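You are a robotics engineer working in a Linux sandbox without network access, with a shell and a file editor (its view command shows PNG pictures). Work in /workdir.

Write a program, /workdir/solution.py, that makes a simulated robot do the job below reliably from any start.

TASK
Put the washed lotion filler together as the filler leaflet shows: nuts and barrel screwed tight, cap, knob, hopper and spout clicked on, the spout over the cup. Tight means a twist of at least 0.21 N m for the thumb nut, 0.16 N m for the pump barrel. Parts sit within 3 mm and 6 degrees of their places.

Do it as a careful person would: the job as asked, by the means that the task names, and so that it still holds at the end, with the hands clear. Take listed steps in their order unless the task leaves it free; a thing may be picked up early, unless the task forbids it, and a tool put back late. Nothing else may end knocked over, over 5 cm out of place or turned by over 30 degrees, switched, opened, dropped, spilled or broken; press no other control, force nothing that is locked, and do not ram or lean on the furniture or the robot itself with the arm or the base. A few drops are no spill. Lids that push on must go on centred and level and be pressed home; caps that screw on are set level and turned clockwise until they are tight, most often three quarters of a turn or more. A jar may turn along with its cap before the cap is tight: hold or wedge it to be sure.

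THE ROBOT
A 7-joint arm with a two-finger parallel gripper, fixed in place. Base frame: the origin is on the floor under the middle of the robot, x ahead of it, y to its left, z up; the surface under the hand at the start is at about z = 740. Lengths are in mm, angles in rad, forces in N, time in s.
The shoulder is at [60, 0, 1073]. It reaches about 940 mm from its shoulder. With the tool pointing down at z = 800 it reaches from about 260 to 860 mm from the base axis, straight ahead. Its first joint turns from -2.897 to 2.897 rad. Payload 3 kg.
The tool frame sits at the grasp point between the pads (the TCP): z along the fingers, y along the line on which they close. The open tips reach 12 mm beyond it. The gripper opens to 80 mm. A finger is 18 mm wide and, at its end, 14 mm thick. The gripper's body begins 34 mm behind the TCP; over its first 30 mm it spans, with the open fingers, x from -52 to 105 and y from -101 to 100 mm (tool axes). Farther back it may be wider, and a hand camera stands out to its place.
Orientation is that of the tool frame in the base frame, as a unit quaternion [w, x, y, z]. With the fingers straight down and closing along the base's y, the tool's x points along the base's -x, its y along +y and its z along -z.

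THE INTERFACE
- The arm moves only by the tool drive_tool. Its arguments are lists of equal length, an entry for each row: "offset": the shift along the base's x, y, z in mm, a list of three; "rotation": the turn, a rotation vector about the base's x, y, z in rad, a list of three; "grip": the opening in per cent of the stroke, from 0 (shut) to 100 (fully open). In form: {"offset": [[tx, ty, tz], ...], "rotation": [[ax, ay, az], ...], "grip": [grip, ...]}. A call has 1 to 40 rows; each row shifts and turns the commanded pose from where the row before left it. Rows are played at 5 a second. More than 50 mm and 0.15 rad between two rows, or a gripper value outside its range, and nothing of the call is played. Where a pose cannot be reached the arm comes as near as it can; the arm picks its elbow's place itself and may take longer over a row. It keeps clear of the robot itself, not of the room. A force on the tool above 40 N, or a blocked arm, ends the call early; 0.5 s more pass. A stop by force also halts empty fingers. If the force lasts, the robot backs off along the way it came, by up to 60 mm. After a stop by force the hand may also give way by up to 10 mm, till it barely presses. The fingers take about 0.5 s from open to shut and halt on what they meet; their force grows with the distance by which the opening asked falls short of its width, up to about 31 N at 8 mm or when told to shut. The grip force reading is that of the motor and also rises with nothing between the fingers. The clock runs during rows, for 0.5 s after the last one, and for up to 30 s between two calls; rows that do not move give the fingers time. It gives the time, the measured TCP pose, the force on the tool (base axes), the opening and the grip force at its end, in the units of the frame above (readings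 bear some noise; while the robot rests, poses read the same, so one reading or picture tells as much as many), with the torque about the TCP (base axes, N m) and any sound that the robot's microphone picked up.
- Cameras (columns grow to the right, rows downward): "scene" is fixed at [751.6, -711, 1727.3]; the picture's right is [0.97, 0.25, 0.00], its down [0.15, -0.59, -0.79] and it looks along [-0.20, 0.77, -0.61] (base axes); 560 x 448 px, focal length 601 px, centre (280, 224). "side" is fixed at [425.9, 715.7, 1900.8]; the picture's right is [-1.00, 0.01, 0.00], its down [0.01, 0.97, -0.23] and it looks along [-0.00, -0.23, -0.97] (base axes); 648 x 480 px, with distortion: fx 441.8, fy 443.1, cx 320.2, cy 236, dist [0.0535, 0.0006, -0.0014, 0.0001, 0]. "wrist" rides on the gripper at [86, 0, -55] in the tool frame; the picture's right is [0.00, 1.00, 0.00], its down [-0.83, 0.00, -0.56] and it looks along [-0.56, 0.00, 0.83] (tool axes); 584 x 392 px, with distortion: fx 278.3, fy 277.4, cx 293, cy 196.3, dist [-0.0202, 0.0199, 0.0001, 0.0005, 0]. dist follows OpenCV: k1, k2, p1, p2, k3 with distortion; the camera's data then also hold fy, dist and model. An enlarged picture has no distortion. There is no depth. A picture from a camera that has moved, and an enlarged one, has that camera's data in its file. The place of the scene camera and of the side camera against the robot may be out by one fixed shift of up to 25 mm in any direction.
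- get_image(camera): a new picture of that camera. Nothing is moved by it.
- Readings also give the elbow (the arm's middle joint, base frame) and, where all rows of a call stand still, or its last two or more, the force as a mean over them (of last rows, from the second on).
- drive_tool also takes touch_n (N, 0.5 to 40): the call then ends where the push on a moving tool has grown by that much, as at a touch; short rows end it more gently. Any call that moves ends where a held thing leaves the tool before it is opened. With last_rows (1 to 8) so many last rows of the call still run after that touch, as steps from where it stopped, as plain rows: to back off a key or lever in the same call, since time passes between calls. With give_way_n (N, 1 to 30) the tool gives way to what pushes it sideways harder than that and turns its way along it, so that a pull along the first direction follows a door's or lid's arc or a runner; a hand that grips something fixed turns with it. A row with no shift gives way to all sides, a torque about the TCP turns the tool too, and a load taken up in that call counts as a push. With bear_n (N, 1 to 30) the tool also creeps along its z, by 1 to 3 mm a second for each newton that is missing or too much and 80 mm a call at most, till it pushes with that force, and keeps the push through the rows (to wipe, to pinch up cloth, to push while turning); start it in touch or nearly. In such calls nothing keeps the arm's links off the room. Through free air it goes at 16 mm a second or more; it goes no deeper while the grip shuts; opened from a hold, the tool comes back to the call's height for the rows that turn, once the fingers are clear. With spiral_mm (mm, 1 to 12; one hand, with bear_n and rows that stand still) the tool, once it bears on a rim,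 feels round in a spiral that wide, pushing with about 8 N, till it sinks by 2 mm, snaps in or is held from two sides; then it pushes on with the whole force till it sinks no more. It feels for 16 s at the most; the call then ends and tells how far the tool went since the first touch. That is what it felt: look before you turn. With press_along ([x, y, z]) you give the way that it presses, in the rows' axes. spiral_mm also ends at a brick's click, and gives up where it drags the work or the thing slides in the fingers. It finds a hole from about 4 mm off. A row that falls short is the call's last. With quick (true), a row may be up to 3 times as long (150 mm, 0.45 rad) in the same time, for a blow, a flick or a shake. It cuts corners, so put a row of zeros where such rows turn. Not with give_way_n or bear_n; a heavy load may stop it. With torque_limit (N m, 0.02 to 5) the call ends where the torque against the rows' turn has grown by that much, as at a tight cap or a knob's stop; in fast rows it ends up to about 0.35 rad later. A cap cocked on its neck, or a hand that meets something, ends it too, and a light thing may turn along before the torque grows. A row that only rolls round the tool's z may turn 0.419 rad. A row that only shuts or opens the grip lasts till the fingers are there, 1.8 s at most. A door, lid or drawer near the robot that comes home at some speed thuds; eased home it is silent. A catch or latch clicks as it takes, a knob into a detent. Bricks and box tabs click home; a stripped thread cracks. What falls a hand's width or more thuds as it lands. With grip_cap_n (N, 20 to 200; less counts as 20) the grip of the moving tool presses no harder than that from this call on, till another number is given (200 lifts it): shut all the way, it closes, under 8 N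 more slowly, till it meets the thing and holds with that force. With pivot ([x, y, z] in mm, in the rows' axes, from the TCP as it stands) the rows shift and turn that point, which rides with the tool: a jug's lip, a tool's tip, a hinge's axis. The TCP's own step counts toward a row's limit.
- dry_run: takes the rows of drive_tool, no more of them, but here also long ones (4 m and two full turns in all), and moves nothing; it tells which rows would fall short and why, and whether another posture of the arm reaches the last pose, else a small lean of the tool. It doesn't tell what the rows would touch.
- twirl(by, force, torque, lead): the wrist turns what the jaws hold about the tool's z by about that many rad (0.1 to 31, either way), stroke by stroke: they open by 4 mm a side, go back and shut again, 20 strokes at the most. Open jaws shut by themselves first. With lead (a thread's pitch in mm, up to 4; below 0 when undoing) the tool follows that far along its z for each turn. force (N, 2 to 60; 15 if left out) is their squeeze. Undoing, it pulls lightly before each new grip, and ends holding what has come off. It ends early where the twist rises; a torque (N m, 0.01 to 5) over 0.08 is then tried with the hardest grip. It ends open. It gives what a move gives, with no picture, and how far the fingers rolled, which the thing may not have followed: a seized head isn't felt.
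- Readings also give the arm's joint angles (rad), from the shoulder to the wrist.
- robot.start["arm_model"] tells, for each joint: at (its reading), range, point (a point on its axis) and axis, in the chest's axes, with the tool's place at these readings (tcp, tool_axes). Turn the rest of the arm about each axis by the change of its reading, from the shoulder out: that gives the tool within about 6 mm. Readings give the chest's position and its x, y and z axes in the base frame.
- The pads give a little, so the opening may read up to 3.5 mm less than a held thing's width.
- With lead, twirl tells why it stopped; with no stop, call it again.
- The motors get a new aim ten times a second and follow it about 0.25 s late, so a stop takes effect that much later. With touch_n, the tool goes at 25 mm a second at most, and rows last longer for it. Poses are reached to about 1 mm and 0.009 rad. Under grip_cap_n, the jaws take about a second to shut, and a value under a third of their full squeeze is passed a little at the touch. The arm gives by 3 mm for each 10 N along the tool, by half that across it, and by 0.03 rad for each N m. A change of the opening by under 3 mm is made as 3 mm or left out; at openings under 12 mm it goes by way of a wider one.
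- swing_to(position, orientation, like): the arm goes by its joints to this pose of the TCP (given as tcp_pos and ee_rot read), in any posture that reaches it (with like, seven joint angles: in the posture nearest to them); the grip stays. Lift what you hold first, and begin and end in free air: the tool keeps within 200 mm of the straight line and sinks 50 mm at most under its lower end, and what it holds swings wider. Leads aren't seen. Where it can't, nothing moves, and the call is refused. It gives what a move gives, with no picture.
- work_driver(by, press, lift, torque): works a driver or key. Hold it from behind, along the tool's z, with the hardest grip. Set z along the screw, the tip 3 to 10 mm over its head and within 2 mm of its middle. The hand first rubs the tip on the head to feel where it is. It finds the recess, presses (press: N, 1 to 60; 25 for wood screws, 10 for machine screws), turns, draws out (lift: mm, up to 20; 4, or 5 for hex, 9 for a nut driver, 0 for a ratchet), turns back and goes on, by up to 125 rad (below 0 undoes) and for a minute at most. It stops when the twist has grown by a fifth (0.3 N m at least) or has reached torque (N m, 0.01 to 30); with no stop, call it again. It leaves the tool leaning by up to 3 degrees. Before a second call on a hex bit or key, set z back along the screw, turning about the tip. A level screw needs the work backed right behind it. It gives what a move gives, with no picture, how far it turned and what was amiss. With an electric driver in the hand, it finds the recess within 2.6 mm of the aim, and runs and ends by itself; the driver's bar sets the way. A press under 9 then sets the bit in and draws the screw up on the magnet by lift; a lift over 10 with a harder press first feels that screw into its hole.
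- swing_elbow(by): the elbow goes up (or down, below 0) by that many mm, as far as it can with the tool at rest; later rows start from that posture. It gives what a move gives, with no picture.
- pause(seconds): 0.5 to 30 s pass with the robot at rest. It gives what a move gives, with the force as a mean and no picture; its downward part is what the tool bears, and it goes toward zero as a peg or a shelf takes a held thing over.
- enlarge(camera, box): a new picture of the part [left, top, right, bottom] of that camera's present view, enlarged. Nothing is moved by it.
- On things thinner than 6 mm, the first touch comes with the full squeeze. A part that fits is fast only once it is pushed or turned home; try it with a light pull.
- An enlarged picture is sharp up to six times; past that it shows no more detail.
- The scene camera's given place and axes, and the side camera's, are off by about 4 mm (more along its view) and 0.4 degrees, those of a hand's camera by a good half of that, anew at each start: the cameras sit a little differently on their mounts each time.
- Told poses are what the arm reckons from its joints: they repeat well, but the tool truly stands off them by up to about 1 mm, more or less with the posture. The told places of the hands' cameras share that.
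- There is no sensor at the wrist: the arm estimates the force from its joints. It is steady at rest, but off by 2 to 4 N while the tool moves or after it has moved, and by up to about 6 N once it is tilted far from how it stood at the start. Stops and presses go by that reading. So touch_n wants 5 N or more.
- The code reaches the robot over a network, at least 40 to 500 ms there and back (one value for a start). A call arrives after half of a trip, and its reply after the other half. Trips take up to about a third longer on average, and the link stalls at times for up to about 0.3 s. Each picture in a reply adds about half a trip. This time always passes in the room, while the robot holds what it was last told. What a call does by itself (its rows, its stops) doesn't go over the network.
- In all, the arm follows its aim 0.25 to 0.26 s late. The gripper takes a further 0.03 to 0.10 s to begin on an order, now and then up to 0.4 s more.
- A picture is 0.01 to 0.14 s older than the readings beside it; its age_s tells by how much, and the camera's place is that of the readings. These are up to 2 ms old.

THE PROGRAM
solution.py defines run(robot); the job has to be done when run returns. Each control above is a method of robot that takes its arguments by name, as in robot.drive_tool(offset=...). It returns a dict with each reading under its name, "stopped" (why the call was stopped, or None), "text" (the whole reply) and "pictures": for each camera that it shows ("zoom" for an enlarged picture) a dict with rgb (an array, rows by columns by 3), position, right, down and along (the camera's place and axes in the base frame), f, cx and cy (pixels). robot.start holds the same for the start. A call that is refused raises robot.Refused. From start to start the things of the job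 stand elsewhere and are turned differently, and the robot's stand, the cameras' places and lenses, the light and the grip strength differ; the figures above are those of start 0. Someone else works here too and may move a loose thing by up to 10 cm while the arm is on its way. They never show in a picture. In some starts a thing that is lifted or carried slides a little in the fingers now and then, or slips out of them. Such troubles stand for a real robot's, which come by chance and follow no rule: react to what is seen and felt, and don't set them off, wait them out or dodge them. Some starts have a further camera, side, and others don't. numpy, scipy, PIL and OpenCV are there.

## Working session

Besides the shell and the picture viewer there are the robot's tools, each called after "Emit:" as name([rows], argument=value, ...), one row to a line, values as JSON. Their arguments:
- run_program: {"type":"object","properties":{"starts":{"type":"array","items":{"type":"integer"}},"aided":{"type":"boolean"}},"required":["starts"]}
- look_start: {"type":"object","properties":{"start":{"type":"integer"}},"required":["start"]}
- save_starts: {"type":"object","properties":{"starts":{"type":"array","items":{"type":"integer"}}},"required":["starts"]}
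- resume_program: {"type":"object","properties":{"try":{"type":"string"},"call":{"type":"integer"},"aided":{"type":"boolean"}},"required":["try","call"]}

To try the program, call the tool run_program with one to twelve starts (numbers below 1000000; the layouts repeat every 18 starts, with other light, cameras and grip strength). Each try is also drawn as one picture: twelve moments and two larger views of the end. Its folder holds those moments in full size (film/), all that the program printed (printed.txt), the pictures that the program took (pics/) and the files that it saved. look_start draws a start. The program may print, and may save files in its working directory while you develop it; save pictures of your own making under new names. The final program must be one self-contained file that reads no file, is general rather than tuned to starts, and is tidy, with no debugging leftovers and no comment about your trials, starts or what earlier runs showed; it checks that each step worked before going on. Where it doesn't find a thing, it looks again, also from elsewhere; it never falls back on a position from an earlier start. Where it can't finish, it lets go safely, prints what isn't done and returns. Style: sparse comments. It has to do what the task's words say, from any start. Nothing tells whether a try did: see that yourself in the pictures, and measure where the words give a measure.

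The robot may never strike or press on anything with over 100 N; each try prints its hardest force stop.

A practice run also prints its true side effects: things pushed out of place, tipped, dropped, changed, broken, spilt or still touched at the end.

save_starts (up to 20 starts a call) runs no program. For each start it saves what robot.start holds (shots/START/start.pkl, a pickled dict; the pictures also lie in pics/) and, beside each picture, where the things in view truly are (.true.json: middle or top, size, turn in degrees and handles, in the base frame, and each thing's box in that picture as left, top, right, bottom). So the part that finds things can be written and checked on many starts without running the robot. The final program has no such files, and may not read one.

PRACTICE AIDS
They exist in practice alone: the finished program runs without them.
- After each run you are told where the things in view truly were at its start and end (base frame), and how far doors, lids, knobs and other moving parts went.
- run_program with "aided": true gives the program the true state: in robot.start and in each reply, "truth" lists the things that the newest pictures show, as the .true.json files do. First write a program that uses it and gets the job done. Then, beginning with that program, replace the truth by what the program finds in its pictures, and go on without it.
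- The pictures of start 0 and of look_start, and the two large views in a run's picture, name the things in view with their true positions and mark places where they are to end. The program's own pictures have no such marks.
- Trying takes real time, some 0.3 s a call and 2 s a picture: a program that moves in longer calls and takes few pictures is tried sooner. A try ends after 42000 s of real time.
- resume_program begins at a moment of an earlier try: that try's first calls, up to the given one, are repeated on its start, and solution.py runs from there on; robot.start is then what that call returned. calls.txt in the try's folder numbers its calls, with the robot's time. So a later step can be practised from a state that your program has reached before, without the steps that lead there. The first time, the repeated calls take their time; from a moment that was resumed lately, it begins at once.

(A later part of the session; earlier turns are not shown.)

```bash
cd /workdir && ls && ls runs | tail -30 && wc -l src/*.py
```

```text
dev
mont.py
old
pics
runs
shots
solution.py
src
start0
tab.py
069_start230
069_start231
069_start232
069_start233
069_start234
069_start235
070_start236
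070_start237
070_start238
070_start239
070_start240
070_start241
070_start242
070_start243
070_start244
070_start249
070_start267
070_start285
071_start245
071_start246
071_start247
071_start248
071_start250
071_start251
071_start252
071_start253
071_start254
071_start255
071_start256
071_start303
   106 src/00_head.py
   155 src/10_shape.py
   141 src/20_parts.py
   204 src/30_fit.py
   132 src/35_find.py
   239 src/40_arm.py
   245 src/50_scene.py
   377 src/60_plan.py
   458 src/70_work.py
   200 src/80_job.py
  2257 total
```

```bash
cd /workdir && cat src/80_job.py
```

```text
# ---------------------------------------------------------------- the job

class Step:
    """A step of the leaflet.

    A thread is its pitch, the twist to reach and, for a part that is only started, the number of turns.
    A push is the height and the opening to press at.
    """

    def __init__(self, name, target, offset, rise, rest=0.0, fall=False, thread=None, push=None, click=False):
        self.name, self.thread, self.push, self.click = name, thread, push, click
        self.seat = Site(pose(offset), target, rise, rest, fall, press=bool(push) and not fall)
        self.loose = rest if thread else 0.0


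STEPS = [
    Step("block", "base", (0, ROW_Y, PLATE), 65),
    Step("valve 1", "block", (-PORT_X, 0, 12), 16),
    Step("valve 2", "block", (PORT_X, 0, 12), 16),
    Step("gasket", "base", (0, ROW_Y, 39), 37, 7, fall=True),
    Step("cover", "base", (0, ROW_Y, 43.1), 33, 1.5, fall=True),
    # The first nut holds its end of the cover down while the second one is tightened.
    Step("nut 1", "base", (-STUD_X, ROW_Y, 53.4), 22, 7.2, thread=(1.25, 0.3, 2.5)),
    Step("nut 2", "base", (STUD_X, ROW_Y, 53.4), 22, 7.2, thread=(1.25, 0.3)),
    Step("nut 1", "base", (-STUD_X, ROW_Y, 53.4), 22, 7.2, thread=(1.25, 0.3)),
    Step("barrel", "cover", (0, 0, 10.4), 12.5, 6, thread=(3.0, 0.25)),
    Step("piston", "barrel", (0, 0, 11.6), 84),
    Step("cap", "piston", (0, 0, 71), 64, 16, fall=True, push=(18, 16), click=True),
    Step("collar", "piston", (0, 0, 89), 46),
    Step("knob", "piston", (0, 0, 120.8), 14.5, 1.2, push=(27, 0), click=True),
    Step("cup", "base", (*RING, PLATE), 6),
    Step("spout", "cover", (PORT_X, 0, 10.4), 16.5, 1.3, push=(33, 12), click=True),
    Step("hopper", "cover", (-PORT_X, 0, 10.4), 12.5, 1.3, push=(110, 44), click=True),
    Step("lid", "hopper", (0, 0, 103), 7.5, push=(30, 0)),
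]
# Each new survey looks from places that are shifted by so many degrees.
SHIFTS = (0, 6, -6, 3, -3, 0, 5, -5, 2)


class Job(Worker):
    clicks_due = 0

    def get_ready(self):
        self.calibrate()
        for shift in SHIFTS[:3]:
            self.survey(shift)
            missing = [name for name in PARTS if name not in self.scene.places]
            if not missing:
                return self.scene.furnish()
        raise Failed(f"not to be seen: {', '.join(missing)}")

    def carry(self, name, first, site, last):
        """Take a part to a site and leave it in the fingers there; tells False if it has to be planned anew."""
        if not self.take(name, first):
            return False
        self.move([shifted(self.arm.aim, EZ * 35)], 40.0)
        self.set_down(site, last)
        return True

    def make_room(self, name, sites):
        """Put aside one loose part that is in the hand's way at one of the sites; tells whether there was one."""
        movable = [step.name for step in STEPS if step.name in self.scene.places and step.name not in self.scene.built]
        for site in sites:
            for other in self.planner.obstacles(name, site, [part for part in movable if part not in STRIPS]):
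                merit, move = self.planner.next_move(other, None)
                if merit > 0.02:
                    if self.carry(other, *move):
                        self.let_go()
                    return True
        return False

    def bring(self, step):
        """Take the part to its seat, by way of other places where it needs a new hold."""
        name, arm = step.name, self.arm
        for _ in range(9):
            if name not in self.scene.places:
                raise Failed(f"the {name} is not to be seen")
            if arm.astray > 15:
                self.stand_clear()
            merit, move = self.planner.next_move(name, step.seat)
            if merit < 0.04 and self.make_room(name, [Site(self.scene.places[name]), step.seat]):
                continue
            far = np.linalg.norm(self.scene.places[name][:2, 3]) > 780
            if name in STRIPS and merit < (0.08 if far else 0.02) and (self.drag(name, far) or not move and self.slide(name)):
                continue
            if not move:
                raise Failed(f"there is no hold on the {name}")
            if self.carry(name, *move):
                _, site, grasp = move
                if site is not step.seat:
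                    self.let_go()
                    if site.to_go < np.inf:
                        self.examine(name, [shape_of(name).rested(self.scene.places[name], TRAY)])
                    continue
                if site.press and grasp.hold.can_press and (arm.clicks < self.clicks_due or not step.click):
                    self.press(27 if step.click else 12)
                return self.let_go()
        raise Failed(f"the {name} cannot be brought to its seat")

    def confirm(self, step, height, views=None):
        """Count the part as built in if it is seen to sit at that height over its seat; tells whether it is."""
        name, scene, shape = step.name, self.scene, shape_of(step.name)
        views = views or [self.picture(apply(step.seat.at(scene, height), shape.skin))]
        droop, most = (0.05, 0.12) if name == "spout" else (0.04, (0.05, 0.022)) if name in STRIPS else (0.01, 0.08)
        for doubtful in (False, True):
            if doubtful:
                scene.follow_base(views)
            seat, others = step.seat.at(scene, height), scene.others(name, *FIXTURES)
            fit = fit_shape(shape, seat, views, (1, 1, 2, droop, droop, 0.03), others, centre=seat[:3, 3], hop=2.0 * doubtful)
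            if name == "spout":
                fit.score = min(fit.score, judge(SHAPES["tube"], fit.T, views, others).score + 0.05)
            off = inv(seat) @ fit.T
            turn = rotvec(off[:3, :3])
            log('  confirm', name, off[:3, 3], np.degrees(turn), f'score {fit.score:.2f} seen {fit.seen:.2f}'); record('fit', name, fit.T, views); tell(kind_of(name))  #dev
            miss = np.linalg.norm(off[:3, 3])
            if fit.score > 0.5 and miss < (3.5 if doubtful else 2.2) and np.linalg.norm(turn[:2] / most) < 1 and abs(turn[2]) < 0.065:
                scene.build_in(name, step.seat, height)
                scene.places[name][:2, 3] = fit.T[:2, 3]
                return True
        return False

    def click_home(self, step, pops):
        """Press the part until it clicks; after a pop, also the earlier ones that may have come loose."""
        for done in [step, step] + STEPS[:STEPS.index(step)][::-1]:
            if done.push and self.arm.clicks < self.clicks_due and (done is step or self.arm.pops > pops):
                self.push_home(done.name, done.seat, *done.push)

    def install(self, step):
        name, scene, pops, height = step.name, self.scene, self.arm.pops, 0.0
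        if name not in scene.built:
            self.bring(step)
            if not self.confirm(step, step.loose):
                raise Failed(f"the {name} does not sit in its place")
        if step.thread:
            height = self.screw(name, step.seat, *step.thread)
            scene.build_in(name, step.seat, height)
        elif self.arm.clicks < self.clicks_due:
            self.click_home(step, pops)
        else:
            return
        if not self.confirm(step, height) or (step.click and self.arm.clicks < self.clicks_due):
            if step.click:
                del scene.built[name]
            raise Failed(f"the {name} is not home")

    def recover(self, step, shift):
        """Put down what is in the fingers, look the table over again, and see how the parts in doubt lie."""
        name, scene, shape = step.name, self.scene, shape_of(step.name)
        if name == "spout":
            scene.built.pop(name, None)
        self.arm.unload()
        if self.holding():
            self.put_back()
        self.stand_clear()
        leads = self.survey(shift)
        own = leads.pop(name, [scene.places.get(name)])
        for other, poses in leads.items():
            if other not in ("base", *FIXTURES):
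                self.examine(other, poses)
        if name not in scene.built:
            seat, last = step.seat.at(scene, step.loose), scene.last.get(name, *own[:1])
            seats = [seat] if np.linalg.norm((last - seat)[:2, 3]) < 100 else []
            views = self.examine(name, own[:1] + seats + own[1:3] + [shape.rested(last, scene.floor(last[:3, 3]))])
            if views and np.linalg.norm(apply(scene.places[name] - seat, [0 * EZ, shape.middle / 2]), axis=1).max() < 4:
                self.confirm(step, step.loose, views)

    def carry_out(self, step):
        self.clicks_due = self.arm.clicks + step.click
        for shift in (None, *SHIFTS):
            try:
                if shift is not None:
                    self.recover(step, shift)
                return self.install(step)
            except TROUBLES as why:
                print(f"{step.name}: {why}")
                if not isinstance(why, Failed): log('!! ERROR', traceback.format_exc())  #dev
                if ONCE: raise  #dev
        raise Failed(f"gave up on the {step.name}")

    def withdraw(self):
        """End with the fingers empty and clear of everything."""
        self.arm.unload()
        for action in (self.put_back, self.put_down_here):
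            with contextlib.suppress(*TROUBLES):
                if self.holding():
                    action()
        with contextlib.suppress(*TROUBLES):
            self.stand_clear()


def run(robot):
    job, left = Job(robot), list(STEPS)
    try:
        job.get_ready()
        while left:
            job.carry_out(left[0])
            left.pop(0)
    except TROUBLES as why:
        print(f"Stopped: {why}. Not done: {', '.join(dict.fromkeys(step.name for step in left))}.")
    job.withdraw()
```

```bash
cd /workdir && cat src/70_work.py
```

```text
# ---------------------------------------------------------------- handling

PARTS = ("base", "tray 1", "tray 2", "cover", "gasket", "block", "lid", "knob", "hopper", "barrel", "piston", "cap",
         "valve 1", "valve 2", "nut 1", "nut 2", "spout", "collar", "cup")
AROUND = np.vstack([np.eye(3), -np.eye(3)])


class Worker:
    def __init__(self, robot):
        self.arm, self.scene = Arm(robot), Scene()
        self.planner = Planner(self.arm, self.scene)
        self.held = self.grasp = self.grip = self.origin = None

    @property
    def load(self):
        return (shape_of(self.held), self.grip) if self.held else None

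    # ------------------------------------------------------------ moving

    def holding(self):
        if self.held and self.arm.opening < self.grasp.hold.width - 5:
            self.scene.last[self.held], self.held = self.arm.tool @ self.grip, None
        return bool(self.held)

    def check_grip(self):
        name = self.held
        if name and not self.holding():
            raise Failed(f"the {name} slipped out of the fingers")

    def move(self, path, speed=160.0, **options):
        stopped = len(path) and self.arm.follow(path, speed, **options)
        self.check_grip()
        if stopped:
            raise Failed(f"the arm stopped on its way: {stopped}")

    def travel(self, goal, opening=None):
        """Up, across and gently down. The fingers open or shut only on the way across."""
        arm = self.arm
        opening = arm.asked if opening is None else opening
        self.planner.shunned.append(goal)
        up, over, down = self.planner.route(goal, max(opening, arm.opening), self.load)
        self.move(up, rest=0)
        arm.asked = opening
        self.move(over)
        self.move(down, 25.0, touch_n=15)
        if 3 < np.linalg.norm(arm.miss(goal)[0]) < 10:
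            arm.aim = pose(arm.tool[:3, 3], arm.aim[:3, :3])
            self.move([goal], 25.0, touch_n=15)
        shift, turn = arm.miss(goal)
        log('travel', goal[:3, 3], 'tops', over[[0, -1], 2, 3].round(), 'miss', np.linalg.norm([shift, turn], axis=1) * [1, 100], 'astray', round(arm.astray))  #dev
        if np.linalg.norm(shift) > 6 or np.linalg.norm(turn) > 0.05:
            raise Failed("the arm did not get where it was to go")
        self.planner.shunned.pop()

    def stand_clear(self):
        """Raise the empty hand well above the parts, and bring the elbow back up."""
        arm = self.arm
        azimuth = bearing(arm.tool[:3, 3])
        self.travel(pose(heading(azimuth) * 560 + EZ * (TABLE + 340), fingers_down(azimuth)))
        posture = arm.chain.solve(arm.tool[None])[0][0]
        if np.abs(posture - arm.joints).max() > 0.15:
            arm.call("swing_to", position=arm.reading["tcp_pos"], orientation=arm.reading["ee_rot"], like=posture.tolist())

    # ------------------------------------------------------------ looking

    def picture(self, points, margin=8.0):
        view = self.arm.picture((points[:, None] + margin * AROUND).reshape(-1, 3))
        view.loads = [self.load] if self.held else []
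        return view

    def station(self, azimuth):
        self.travel(pose(heading(azimuth) * 660 + EZ * (TABLE + 360), fingers_down(azimuth + np.pi / 2, -0.6)), 80)

    def calibrate(self):
        arm = self.arm
        for azimuth in (0.4, 0.0, 0.8):
            self.station(azimuth)
            views = []
            for opening in (80, 55, 30):
                arm.grip(opening)
                views.append(arm.picture(apply(arm.tool, pad_shape(opening + 16).edges[:, None, :3] + 8 * AROUND).reshape(-1, 3)))
            score = calibrate(arm.mount, views)
            log('calibrated', (inv(arm.told) @ arm.mount)[:3, 3], f'{score:.2f}')  #dev
            if score > 0.5:
                return
            arm.mount[:] = arm.told
        raise Failed("the camera does not see the finger pads")

    def survey(self, shift=0.0):
        """Look over the whole table from above; tells where each loose part may be that is not where it was."""
        scene, views = self.scene, []
        azimuths = np.radians(np.linspace(-45, 100, 12) + shift)
        for azimuth in azimuths[::1 if bearing(self.arm.tool[:3, 3]) < azimuths.mean() else -1]:
            self.station(azimuth)
            views.append(self.arm.picture(box=np.tile(self.arm.lens.size, 2) * [0.175, 0.175, 0.825, 0.825]))
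        if scene.built and scene.follow_base(views) < 0.5:
            apart = Scene()
            apart.find(["base"], views)
            scene.move_base(apart.places.get("base", scene.places["base"]))
        stray = []
        for name in PARTS:
            if name not in scene.places:
                stray.append(name)
            elif name not in scene.built and not (name == "base" and scene.built):
                fit = scene.locate(name, scene.places[name], views)
                scene.places[name] = fit.T
                stray += [name] * int(fit.score < 0.65)
                log('  tray', show(fit.T), f'{fit.score:.2f}') if 'tray' in name else 0  #dev
        leads = scene.find(stray, views)
        if "rack" in scene.places:
            scene.follow_trays()
        log('survey: stray', stray if len(stray) < 9 else len(stray), 'missing', [n for n in stray if n not in scene.places], *[f'{n} {show(scene.places[n])}' for n in stray if n in scene.places and len(stray) < 9])  #dev
        return leads

    def look_round(self, name):
        """Views of a part from up to three sides, with the fingers higher than it could stand."""
        points, views = self.scene.cloud([name]), []
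        foot = np.r_[points[:, :2].mean(axis=0), points[:, 2].min()]
        tall = min(np.ptp(shape_of(name).skin, axis=0).max(), 135)
        for yaws in np.split(bearing(foot) - self.arm.chain.range[6].mean() + np.linspace(-2.3, 2.3, 12), 3):
            tools = [backed(pose(foot, fingers_down(yaw, lean)), tall + back)
                     for back in (45, 100, 160) for lean in (0, 0.3, -0.3) for yaw in yaws]
            merit = self.planner.merits(tools, 80, [name], watch=points[::7], need=12) * np.repeat([1, 0.7, 0.5], 12)
            if merit.any():
                self.travel(tools[int(np.argmax(merit))], 80)
                views.append(self.picture(points, 60 if name in STRIPS else 25))
        return views

    def examine(self, name, leads):
        """Find out from close by at which of the leads a part is and how it lies; gives the views that show it."""
        scene, best, shown, tried = self.scene, Fit(None, 0.58, 0.0), [], [np.zeros(3)]
        for T in leads:
            middle = apply(T, shape_of(name).middle)
            if best.score < 0.72 and len(tried) < 6 and np.linalg.norm(np.array(tried) - middle, axis=1).min() > 10:
                tried.append(middle)
                scene.places[name] = T
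                scene.last.setdefault(name, T)
                views = self.look_round(name)
                fit = scene.identify(name, T, views)
                log('  examine', name, T[:3, 3], len(views), 'views:', show(fit.T), f'score {fit.score:.2f} seen {fit.seen:.2f}'); record('fit', name, fit.T, views); tell(kind_of(name))  #dev
                if fit.score > best.score:
                    best, shown = fit, views
        scene.places.pop(name, None)
        if shown:
            scene.places[name] = best.T
        return shown

    def sight(self, name, views):
        """Fit a loose part again from close by."""
        old = self.scene.places[name]
        fit = self.scene.locate(name, old, views, sag=1.5)
        T = fit.T
        if SYMMETRY[kind_of(name)] > 2 and T[:3, 2] @ old[:3, 2] > 0:
            T = pose(T[:3, 3], rot(swing(old[:3, 2], T[:3, 2])) @ old[:3, :3])
        log('  sight', name, show(T), 'moved', T[:3, 3] - old[:3, 3], f'score {fit.score:.2f} seen {fit.seen:.2f}'); record('fit', name, T, views)  #dev
        if judge(shape_of(name), T, views[-1:], self.scene.others(name, "rails")).score < 0.55:
            raise Failed(f"the {name} is not where it was")
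        self.scene.places[name] = T
        change = inv(old) @ T
        return np.linalg.norm(change[:3, 3]) < 8 and np.linalg.norm(rotvec(change[:3, :3])) < 0.2

    def weigh_up(self):
        """Measure how the held part sits in the fingers, where it may have slid."""
        shape = shape_of(self.held)
        view = self.picture(apply(self.arm.tool @ self.grip, shape.skin), 12)
        view.loads, tool = [], view.tool

        def fit_from(slide, tip, slack):
            T = shifted(turned(tool @ self.grip, tool[:3, 1] * tip, tool[:3, 3]), -EZ * slide)
            return fit_shape(shape, T, [view], slack, reach=(5, 3, 1.5, 0.8, 0.5), axes=tool[:3, :3], centre=tool[:3, 3])

        roll = 0.05 if self.held in ("spout", "cover") else 0.01
        fit = fit_from(0, 0, (2, 1, 1, roll, 0.04, roll))
        starts = itertools.product((0, 3, 6, 10, 15), (0, -0.12, 0.12, -0.3, 0.3) if fit.score < 0.8 else (0,))
        others = [fit_from(slide, tip, (3, 1, 3, 2 * roll, 0.1, 2 * roll)) for slide, tip in starts]
        fit = max([fit] + [other for other in others if other.score > fit.score + 0.035], key=lambda fit: fit.score)
        change = inv(tool) @ fit.T @ inv(self.grip)
        log('  in hand', self.held, change[:3, 3], rotvec(change[:3, :3]) * 100, f'score {fit.score:.2f} seen {fit.seen:.2f}'); record('hand', self.held, fit.T, [view])  #dev
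        if fit.score < 0.45:
            raise Failed(f"the {self.held} does not sit in the fingers as it should")
        self.grip = inv(tool) @ fit.T

    def aim_at(self, site, spin):
        """Hold the part beside its seat so that the camera sees where it enters, and measure the target there."""
        arm, scene, target = self.arm, self.scene, site.target
        shape, T, wide = shape_of(target), scene.places[target], self.held in STRIPS
        entries = apply(site.at(scene, site.rise), [(x, 0, 0) for x in ((-STUD_X, STUD_X) if wide else (0,))])
        radius = 14 if wide else min(shape_of(self.held).skin[:, 0].max(), 27) + 6
        tool = site.at(scene, site.rise) @ spin @ inv(self.grip)
        ways = [heading(bearing(tool[:3, 1]) + k * np.pi / 4) for k in range(8)]
        asides = [0 * EX] + [r * way for r in (38, 72, 110) + (150, 190) * wide for way in ways]
        offsets = np.array([d + z * EZ for d in asides for z in (20, 50)])
        merit = self.planner.merits([shifted(tool, d) for d in offsets], arm.opening, rises=(30, 60, 90, 120), load=self.load, need=8)
        for k in np.flatnonzero(merit):
            view = arm.preview(shifted(tool, offsets[k]))
            view.loads = [self.load]
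            trace = Trace(view, shape, T, scene.others(target, *FIXTURES))
            near = np.linalg.norm(apply(T, trace.points)[:, None] - entries, axis=2) < radius + 6
            merit[k] = merit[k] ** 0.3 * (np.sqrt(trace.weight @ near).sum() + 0.01) / (1 + np.linalg.norm(offsets[k]) / 300)
            merit[k] *= min(0.1 + 3 * trace.weight.sum() / trace.total, 1) ** wide
        if not merit.any():
            raise Failed(f"there is no room to look at the {target}")
        first = offsets[np.argmax(merit)]
        second = offsets[np.argmax(merit * np.minimum(np.linalg.norm(offsets - first, axis=1), 90))]
        views = []
        for offset in (first, second):
            self.travel(shifted(tool, offset))
            views.append(self.picture(entries, radius + 12))

        def measure():
            slack, others = (2, 2, 1, 0, 0, 0.01 * wide), scene.others(target, *FIXTURES)
            return fit_shape(shape, scene.places[target], views, slack, others, hop=2.5)

        fit = measure()
        if fit.score < 0.75:
            scene.follow_base(views)
            fit = measure()
        log('  target', target, first.round(), second.round(), 'moved', fit.T[:3, 3] - T[:3, 3], f'yaw {np.degrees(bearing(fit.T[:3, 0])):.2f} score {fit.score:.2f} seen {fit.seen:.2f}'); record('fit', target, fit.T, views)  #dev
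        if fit.score < 0.58:
            raise Failed(f"the {target} is not where it was")
        scene.places[target] = fit.T

    # ------------------------------------------------------------ taking and leaving

    def take(self, name, grasp):
        """Grip a loose part; tells False if it lies so differently that the hold has to be chosen anew."""
        arm, scene, hold = self.arm, self.scene, grasp.hold
        views, merit = [], self.planner.regrade(name, grasp)
        for back in (75, 34):
            near = backed(scene.places[name] @ grasp.spin @ hold.T, back)
            self.move([near], 25.0, touch_n=12) if views else self.travel(near, grasp.opening)
            views.append(self.picture(scene.cloud([name])))
            if not self.sight(name, views) or self.planner.regrade(name, grasp) < 0.35 * merit:
                log('!! replan', name, f'{merit:.2f} -> {self.planner.regrade(name, grasp):.2f}')  #dev
                self.move([backed(arm.aim, 75 - back)])
                return False
        T = scene.places[name] @ grasp.spin
        tool = T @ hold.T
        way = tool[:3, 2]
        arm.trim(backed(tool, 28), way, tool[:3, 1] if name in STRIPS else way)
        left = np.clip(arm.miss(tool)[0] @ way, 24, 32)
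        touched = arm.lower(np.clip(28, left - 1, left + 0.5), 10, way)
        if np.linalg.norm(arm.miss(tool)[0]) > (3 if touched else 4.5):
            trouble = f"the fingers met something beside the {name}"
            arm.unload()
        else:
            arm.grip(0)
            off = apply(inv(arm.tool), tool[:3, 3])
            log('  gripped', name, arm.opening, arm.reading['grasp_force'], 'off', off, arm.force)  #dev
            if -4.5 < arm.opening - hold.width < 1.3:
                self.held, self.grasp, self.grip = name, grasp, shifted(inv(hold.T), off * [1, 0, 1])
                self.origin = scene.places.pop(name) @ grasp.spin, grasp
                return True
            trouble = f"the fingers shut to {arm.opening:.0f} mm on the {name}"
            arm.grip(grasp.opening)
        self.planner.shunned += [tool, turned(tool, way * np.pi)]
        self.move([backed(tool, 75)], 60.0)
        raise Failed(trouble)

    def let_go(self):
        arm = self.arm
        arm.unload()
        self.scene.places[self.held] = arm.tool @ self.grip
        self.held = None
        arm.grip(self.grasp.opening)
        self.move([backed(arm.aim, 75)], 60.0)

    def put_back(self):
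        """Put the held part down by feel, the same side up as it was taken: at a free spot, or else where it was."""
        with contextlib.suppress(Failed):
            self.weigh_up()
        place, self.grasp = self.origin
        tool, skin = place @ inv(self.grip), apply(place, shape_of(self.held).skin)
        foot = np.r_[skin[:, :2].mean(axis=0), skin[:, 2].min()]
        spots = self.scene.free_spots(self.held, np.linalg.norm((skin - foot)[:, :2], axis=1).max() + 8)
        tools = [shifted(turned(tool, EZ * k * np.pi / 6, foot), spot - foot + EZ * 10) for spot in spots for k in range(12)]
        merit = self.planner.merits(tools, self.grasp.opening, rises=(40,), backs=(35, 75), load=self.load, need=6)
        tool = tools[int(np.argmax(merit))] if merit.any() else tool
        self.travel(shifted(tool, EZ * 35))
        self.arm.trim(shifted(tool, EZ * 25))
        self.put_down_here()

    def put_down_here(self):
        self.arm.lower(apply(self.arm.tool @ self.grip, shape_of(self.held).skin)[:, 2].min() - TABLE + 3, 7, step=2.5)
        self.let_go()

    def sink(self, site, spin, allowed):
        """Lower the held part into a site by feel; tells whether it got there, but for the gap allowed."""
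        arm = self.arm

        def gap():
            self.check_grip()
            return (arm.tool @ self.grip)[2, 3] - site.at(self.scene, site.rest)[2, 3]

        tool = site.at(self.scene, site.rise + 4) @ spin @ inv(self.grip)
        arm.trim(tool, idle=unit(tool[:3, 1] * [1, 1, 0]) if self.held in STRIPS else EZ)
        for attempt, touch in enumerate((7, 12, 12, 12, 12)):
            before = gap()
            if attempt > 1 and site.target:
                arm.rows([], rest=3, bear_n=9, spiral_mm=3)
                arm.aim = arm.tool
            if not arm.lower(gap() - 4 * (not site.fall), touch, step=2.5 if self.held == "cover" else 5) and not site.fall:
                arm.lower(gap() + 3, touch, step=1.5)
            log(f'  sink gap {gap():.2f}', 'off', (arm.tool @ self.grip)[:2, 3] - site.at(self.scene)[:2, 3], arm.force)  #dev
            if gap() < (allowed if attempt else 1.6):
                return True
            if attempt > 1 and gap() > before - 3:
                break
        arm.unload()
        self.move([shifted(arm.aim, EZ * (site.rise - site.rest - gap() + 15))], 40.0)
        return False

    def set_down(self, site, grasp):
        """Bring the held part to rest in a site, still in the fingers."""
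        for allowed in (1.6, 1.6, np.clip(site.rise - site.rest - 4, 1.6, 6)):
            self.weigh_up()
            if site.target:
                self.aim_at(site, grasp.spin)
            self.travel(site.at(self.scene, site.rise + 20) @ grasp.spin @ inv(self.grip))
            self.weigh_up()
            if self.sink(site, grasp.spin, allowed):
                self.grasp = grasp
                return
        raise Failed(f"the {self.held} does not go in")

    def drag(self, name, closer):
        """Pull a strip by one end, either closer or into the open; tells whether that could be tried."""
        arm, T = self.arm, self.scene.places[name]
        end = -np.sign(T[:3, 0] @ T[:3, 3])
        shift = unit(T[:3, 0] * [1, 1, 0]) * end * 70 if closer else self.scene.way_out(name) * 35
        options = [(hold, spin) for along in (60, -60, 85, -85, 100, -100) for hold in top_holds(name, along)
                   for spin in spins_of(name, T) if (spin @ hold.T)[0, 3] * end > 0 or not closer]
        merit, opened = self.planner.rate([T @ spin @ hold.T for hold, spin in options], [hold.openings for hold, _ in options],
                                          [name], backs=(35, 75))
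        best = np.argmax(merit * [hold.merit for hold, _ in options])
        if merit[best] and self.take(name, Grasp(*options[best], opened[best])):
            self.move([shifted(arm.aim, EZ * 14)], 20.0)
            self.move([shifted(arm.aim, shift)], 25.0, touch_n=14)
            arm.lower(17, 7, step=1.5)
            self.let_go()
        return bool(merit[best])

    def slide(self, name):
        """Draw a strip into the open with the shut fingertips on its back; tells whether that could be tried."""
        arm, T, skin = self.arm, self.scene.places[name], self.scene.cloud([name])
        shift, tools = self.scene.way_out(name) * 30, []
        for along in (0, 30, -30, 60, -60):
            spot = (skin.mean(axis=0) + along * T[:3, 0])[:2]
            top = skin[np.linalg.norm(skin[:, :2] - spot, axis=1) < 18, 2].max()
            tools += [pose([*spot, top + 12], fingers_down(bearing(T[:3, 0]) + k * np.pi / 4)) for k in range(8)]
        merit = np.repeat([1, 0.7, 0.7, 0.4, 0.4], 8)
        for share in (0, 1):
            merit *= self.planner.merits([shifted(tool, shift * share) for tool in tools], 0, [name], backs=(25, 50))
        if merit.any():
            self.travel(backed(tools[int(np.argmax(merit))], 40), 0)
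            arm.lower(55, 6, step=2.0)
            arm.rows([shift / 40] * 40, bear_n=7)
            arm.aim = arm.tool
            self.move([backed(arm.tool, 50)], 60.0)
            self.examine(name, [shifted(T, shift)])
        return merit.any()

    # ------------------------------------------------------------ fastening

    def press(self, most):
        """Push down bit by bit until a snap is heard or that force is reached."""
        arm = self.arm
        clicks = arm.clicks
        arm.rows([], rest=3)
        start, top, force = arm.force, arm.tool[2, 3], np.zeros(3)
        inward = -unit(arm.tool[:3, 3] * [1, 1, 0])
        for _ in range(24):
            if arm.clicks > clicks or force[2] > most or top - arm.tool[2, 3] > 4:
                break
            stopped = arm.rows([-1.2 * EZ + 0.28 * force * [1, 1, 0] + 0.36 * inward * (force[2] > 1.5)], rest=2)
            force = arm.force - start
            if stopped:
                break
        log(f'  pressed {top - arm.tool[2, 3]:.1f}', force, 'snap' * (arm.clicks > clicks))  #dev
        arm.unload()

    def push_home(self, name, seat, height, opening):
        """Press a part down with the fingertips, if there is room for that."""
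        arm, place = self.arm, seat.at(self.scene)
        point, yaws = apply(place, EZ * height), bearing(place[:3, 0]) + np.arange(48) * np.pi / 24
        tools = [pose(point - R @ [9 * np.sign(lean), 0, 12], R) for lean in (0, -0.7, 0.7, -0.85, 0.85, -1, 1)
                 for R in (fingers_down(yaw, lean) for yaw in yaws)]
        own = apply(place, shape_of(name).skin)
        own = own[own[:, 2] > point[2] + 8]
        tools = [shifted(tool, EZ * 4) for tool in tools if HAND_BOXES.distance(apply(inv(tool), own)) > 4
                 and finger_boxes(opening).distance(apply(inv(tool), own)) > 0.7]
        merit = self.planner.merits(tools, opening, [name], seat.target, rises=(8,), backs=(30, 60))
        if not merit.any():
            return
        if name == "spout":
            # Fingers that stand askew to the tube swivel it.
            merit *= 1e-4 + (np.array(tools)[:, :3, 1] @ place[:3, 0]) ** 26
        tool = tools[int(np.argmax(merit))]
        self.travel(backed(tool, 60), opening)
        self.move([shifted(tool, EZ * 6)], 25.0, touch_n=12)
        arm.trim(shifted(tool, EZ * 2))
        clicks = arm.clicks
        arm.lower(10, 6, step=1.5)
        log(f'  tips touch {arm.tool[2, 3] - tool[2, 3] + 4:.1f}', tool[:3, 2])  #dev
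        if arm.clicks == clicks:
            self.press(32)
        arm.unload()
        self.move([shifted(arm.aim, EZ * 5), backed(shifted(arm.aim, EZ * 5), 60)], 60.0)
        if arm.clicks == clicks:
            self.planner.shunned.append(tool)

    def screw(self, name, seat, pitch, torque, turns=None):
        """Turn a part in strokes, within the widest sector that has room, until it is tight or by so many turns.

        Tells how high it should then stand over its seat.
        """
        arm, hold = self.arm, holds(kind_of(name))[0]
        opening, bottom = hold.width + 16, seat.at(self.scene)[:3, 3]
        height = self.scene.places[name][2, 3] - bottom[2]
        centre = bottom + EZ * (height + hold.T[2, 3])
        yaws = bearing(bottom) - arm.chain.range[6].mean() - np.arange(-2.4, 2.41, 0.1)
        tools = [pose(centre, fingers_down(yaw)) for yaw in yaws]
        free = self.planner.merits(tools, opening + 4, [name], seat.target, rises=(-height,), backs=(40,)) > 0.25
        runs = [list(run) for good, run in itertools.groupby(range(len(yaws)), free.__getitem__) if good]
        sector = max(runs, key=len, default=[])
        if len(sector) < 7:
            raise Failed(f"there is no room to turn the {name}")
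        spare = max(len(sector) - 19, 2) // 2
        first, stroke = tools[sector[spare]], yaws[sector[spare]] - yaws[sector[-1 - spare]]
        log('  sector', len(sector), 'stroke', round(stroke, 2))  #dev
        self.travel(backed(first, 45), opening)
        arm.trim(backed(first, 28))
        if arm.lower(28, 10):
            raise Failed(f"the fingers met something beside the {name}")
        done = 0.0
        while done < (turns or seat.rest / pitch + 2.5):
            q0 = arm.joints[6]  #dev
            stopped = arm.call("twirl", by=stroke, force=15, torque=torque, lead=pitch)
            done += float(arm.reading.get("fingers rolled", 0.0)) / (2 * np.pi)
            log(f'  twirl rolled {done * 2 * np.pi:.1f} dq7 {arm.joints[6] - q0:.2f}', arm.tool[:3, 3] - centre, arm.reading.get('strokes'))  #dev
            if stopped:
                break
            arm.asked = opening
            self.move([shifted(first, -EZ * min(done * pitch, height + 0.5))])
        arm.asked, tight = opening, "twist" in (stopped or "")
        if tight:
            # The twist is only roughly felt, so a last slow stroke goes well past it.
            self.move([shifted(first, EZ * (arm.tool[2, 3] - first[2, 3]))])
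            arm.grip(0)
            arm.rows(np.zeros((24, 3)), [-EZ * min(stroke, 0.9) / 24] * 24, torque_limit=1.9 * torque)
            log(f'  nipped {rotvec(first[:3, :3] @ arm.tool[:3, :3].T)[2]:.2f}', arm.reading['ft_torque'], arm.reading['grasp_force'])  #dev
            arm.grip(opening)
        self.move([backed(arm.tool, 75)], 60.0)
        if tight:
            return 0.0
        if stopped or not turns:
            raise Failed(f"the {name} did not come tight: {stopped}")
        return max(height - (done - 0.8) * pitch, 0.0)
```

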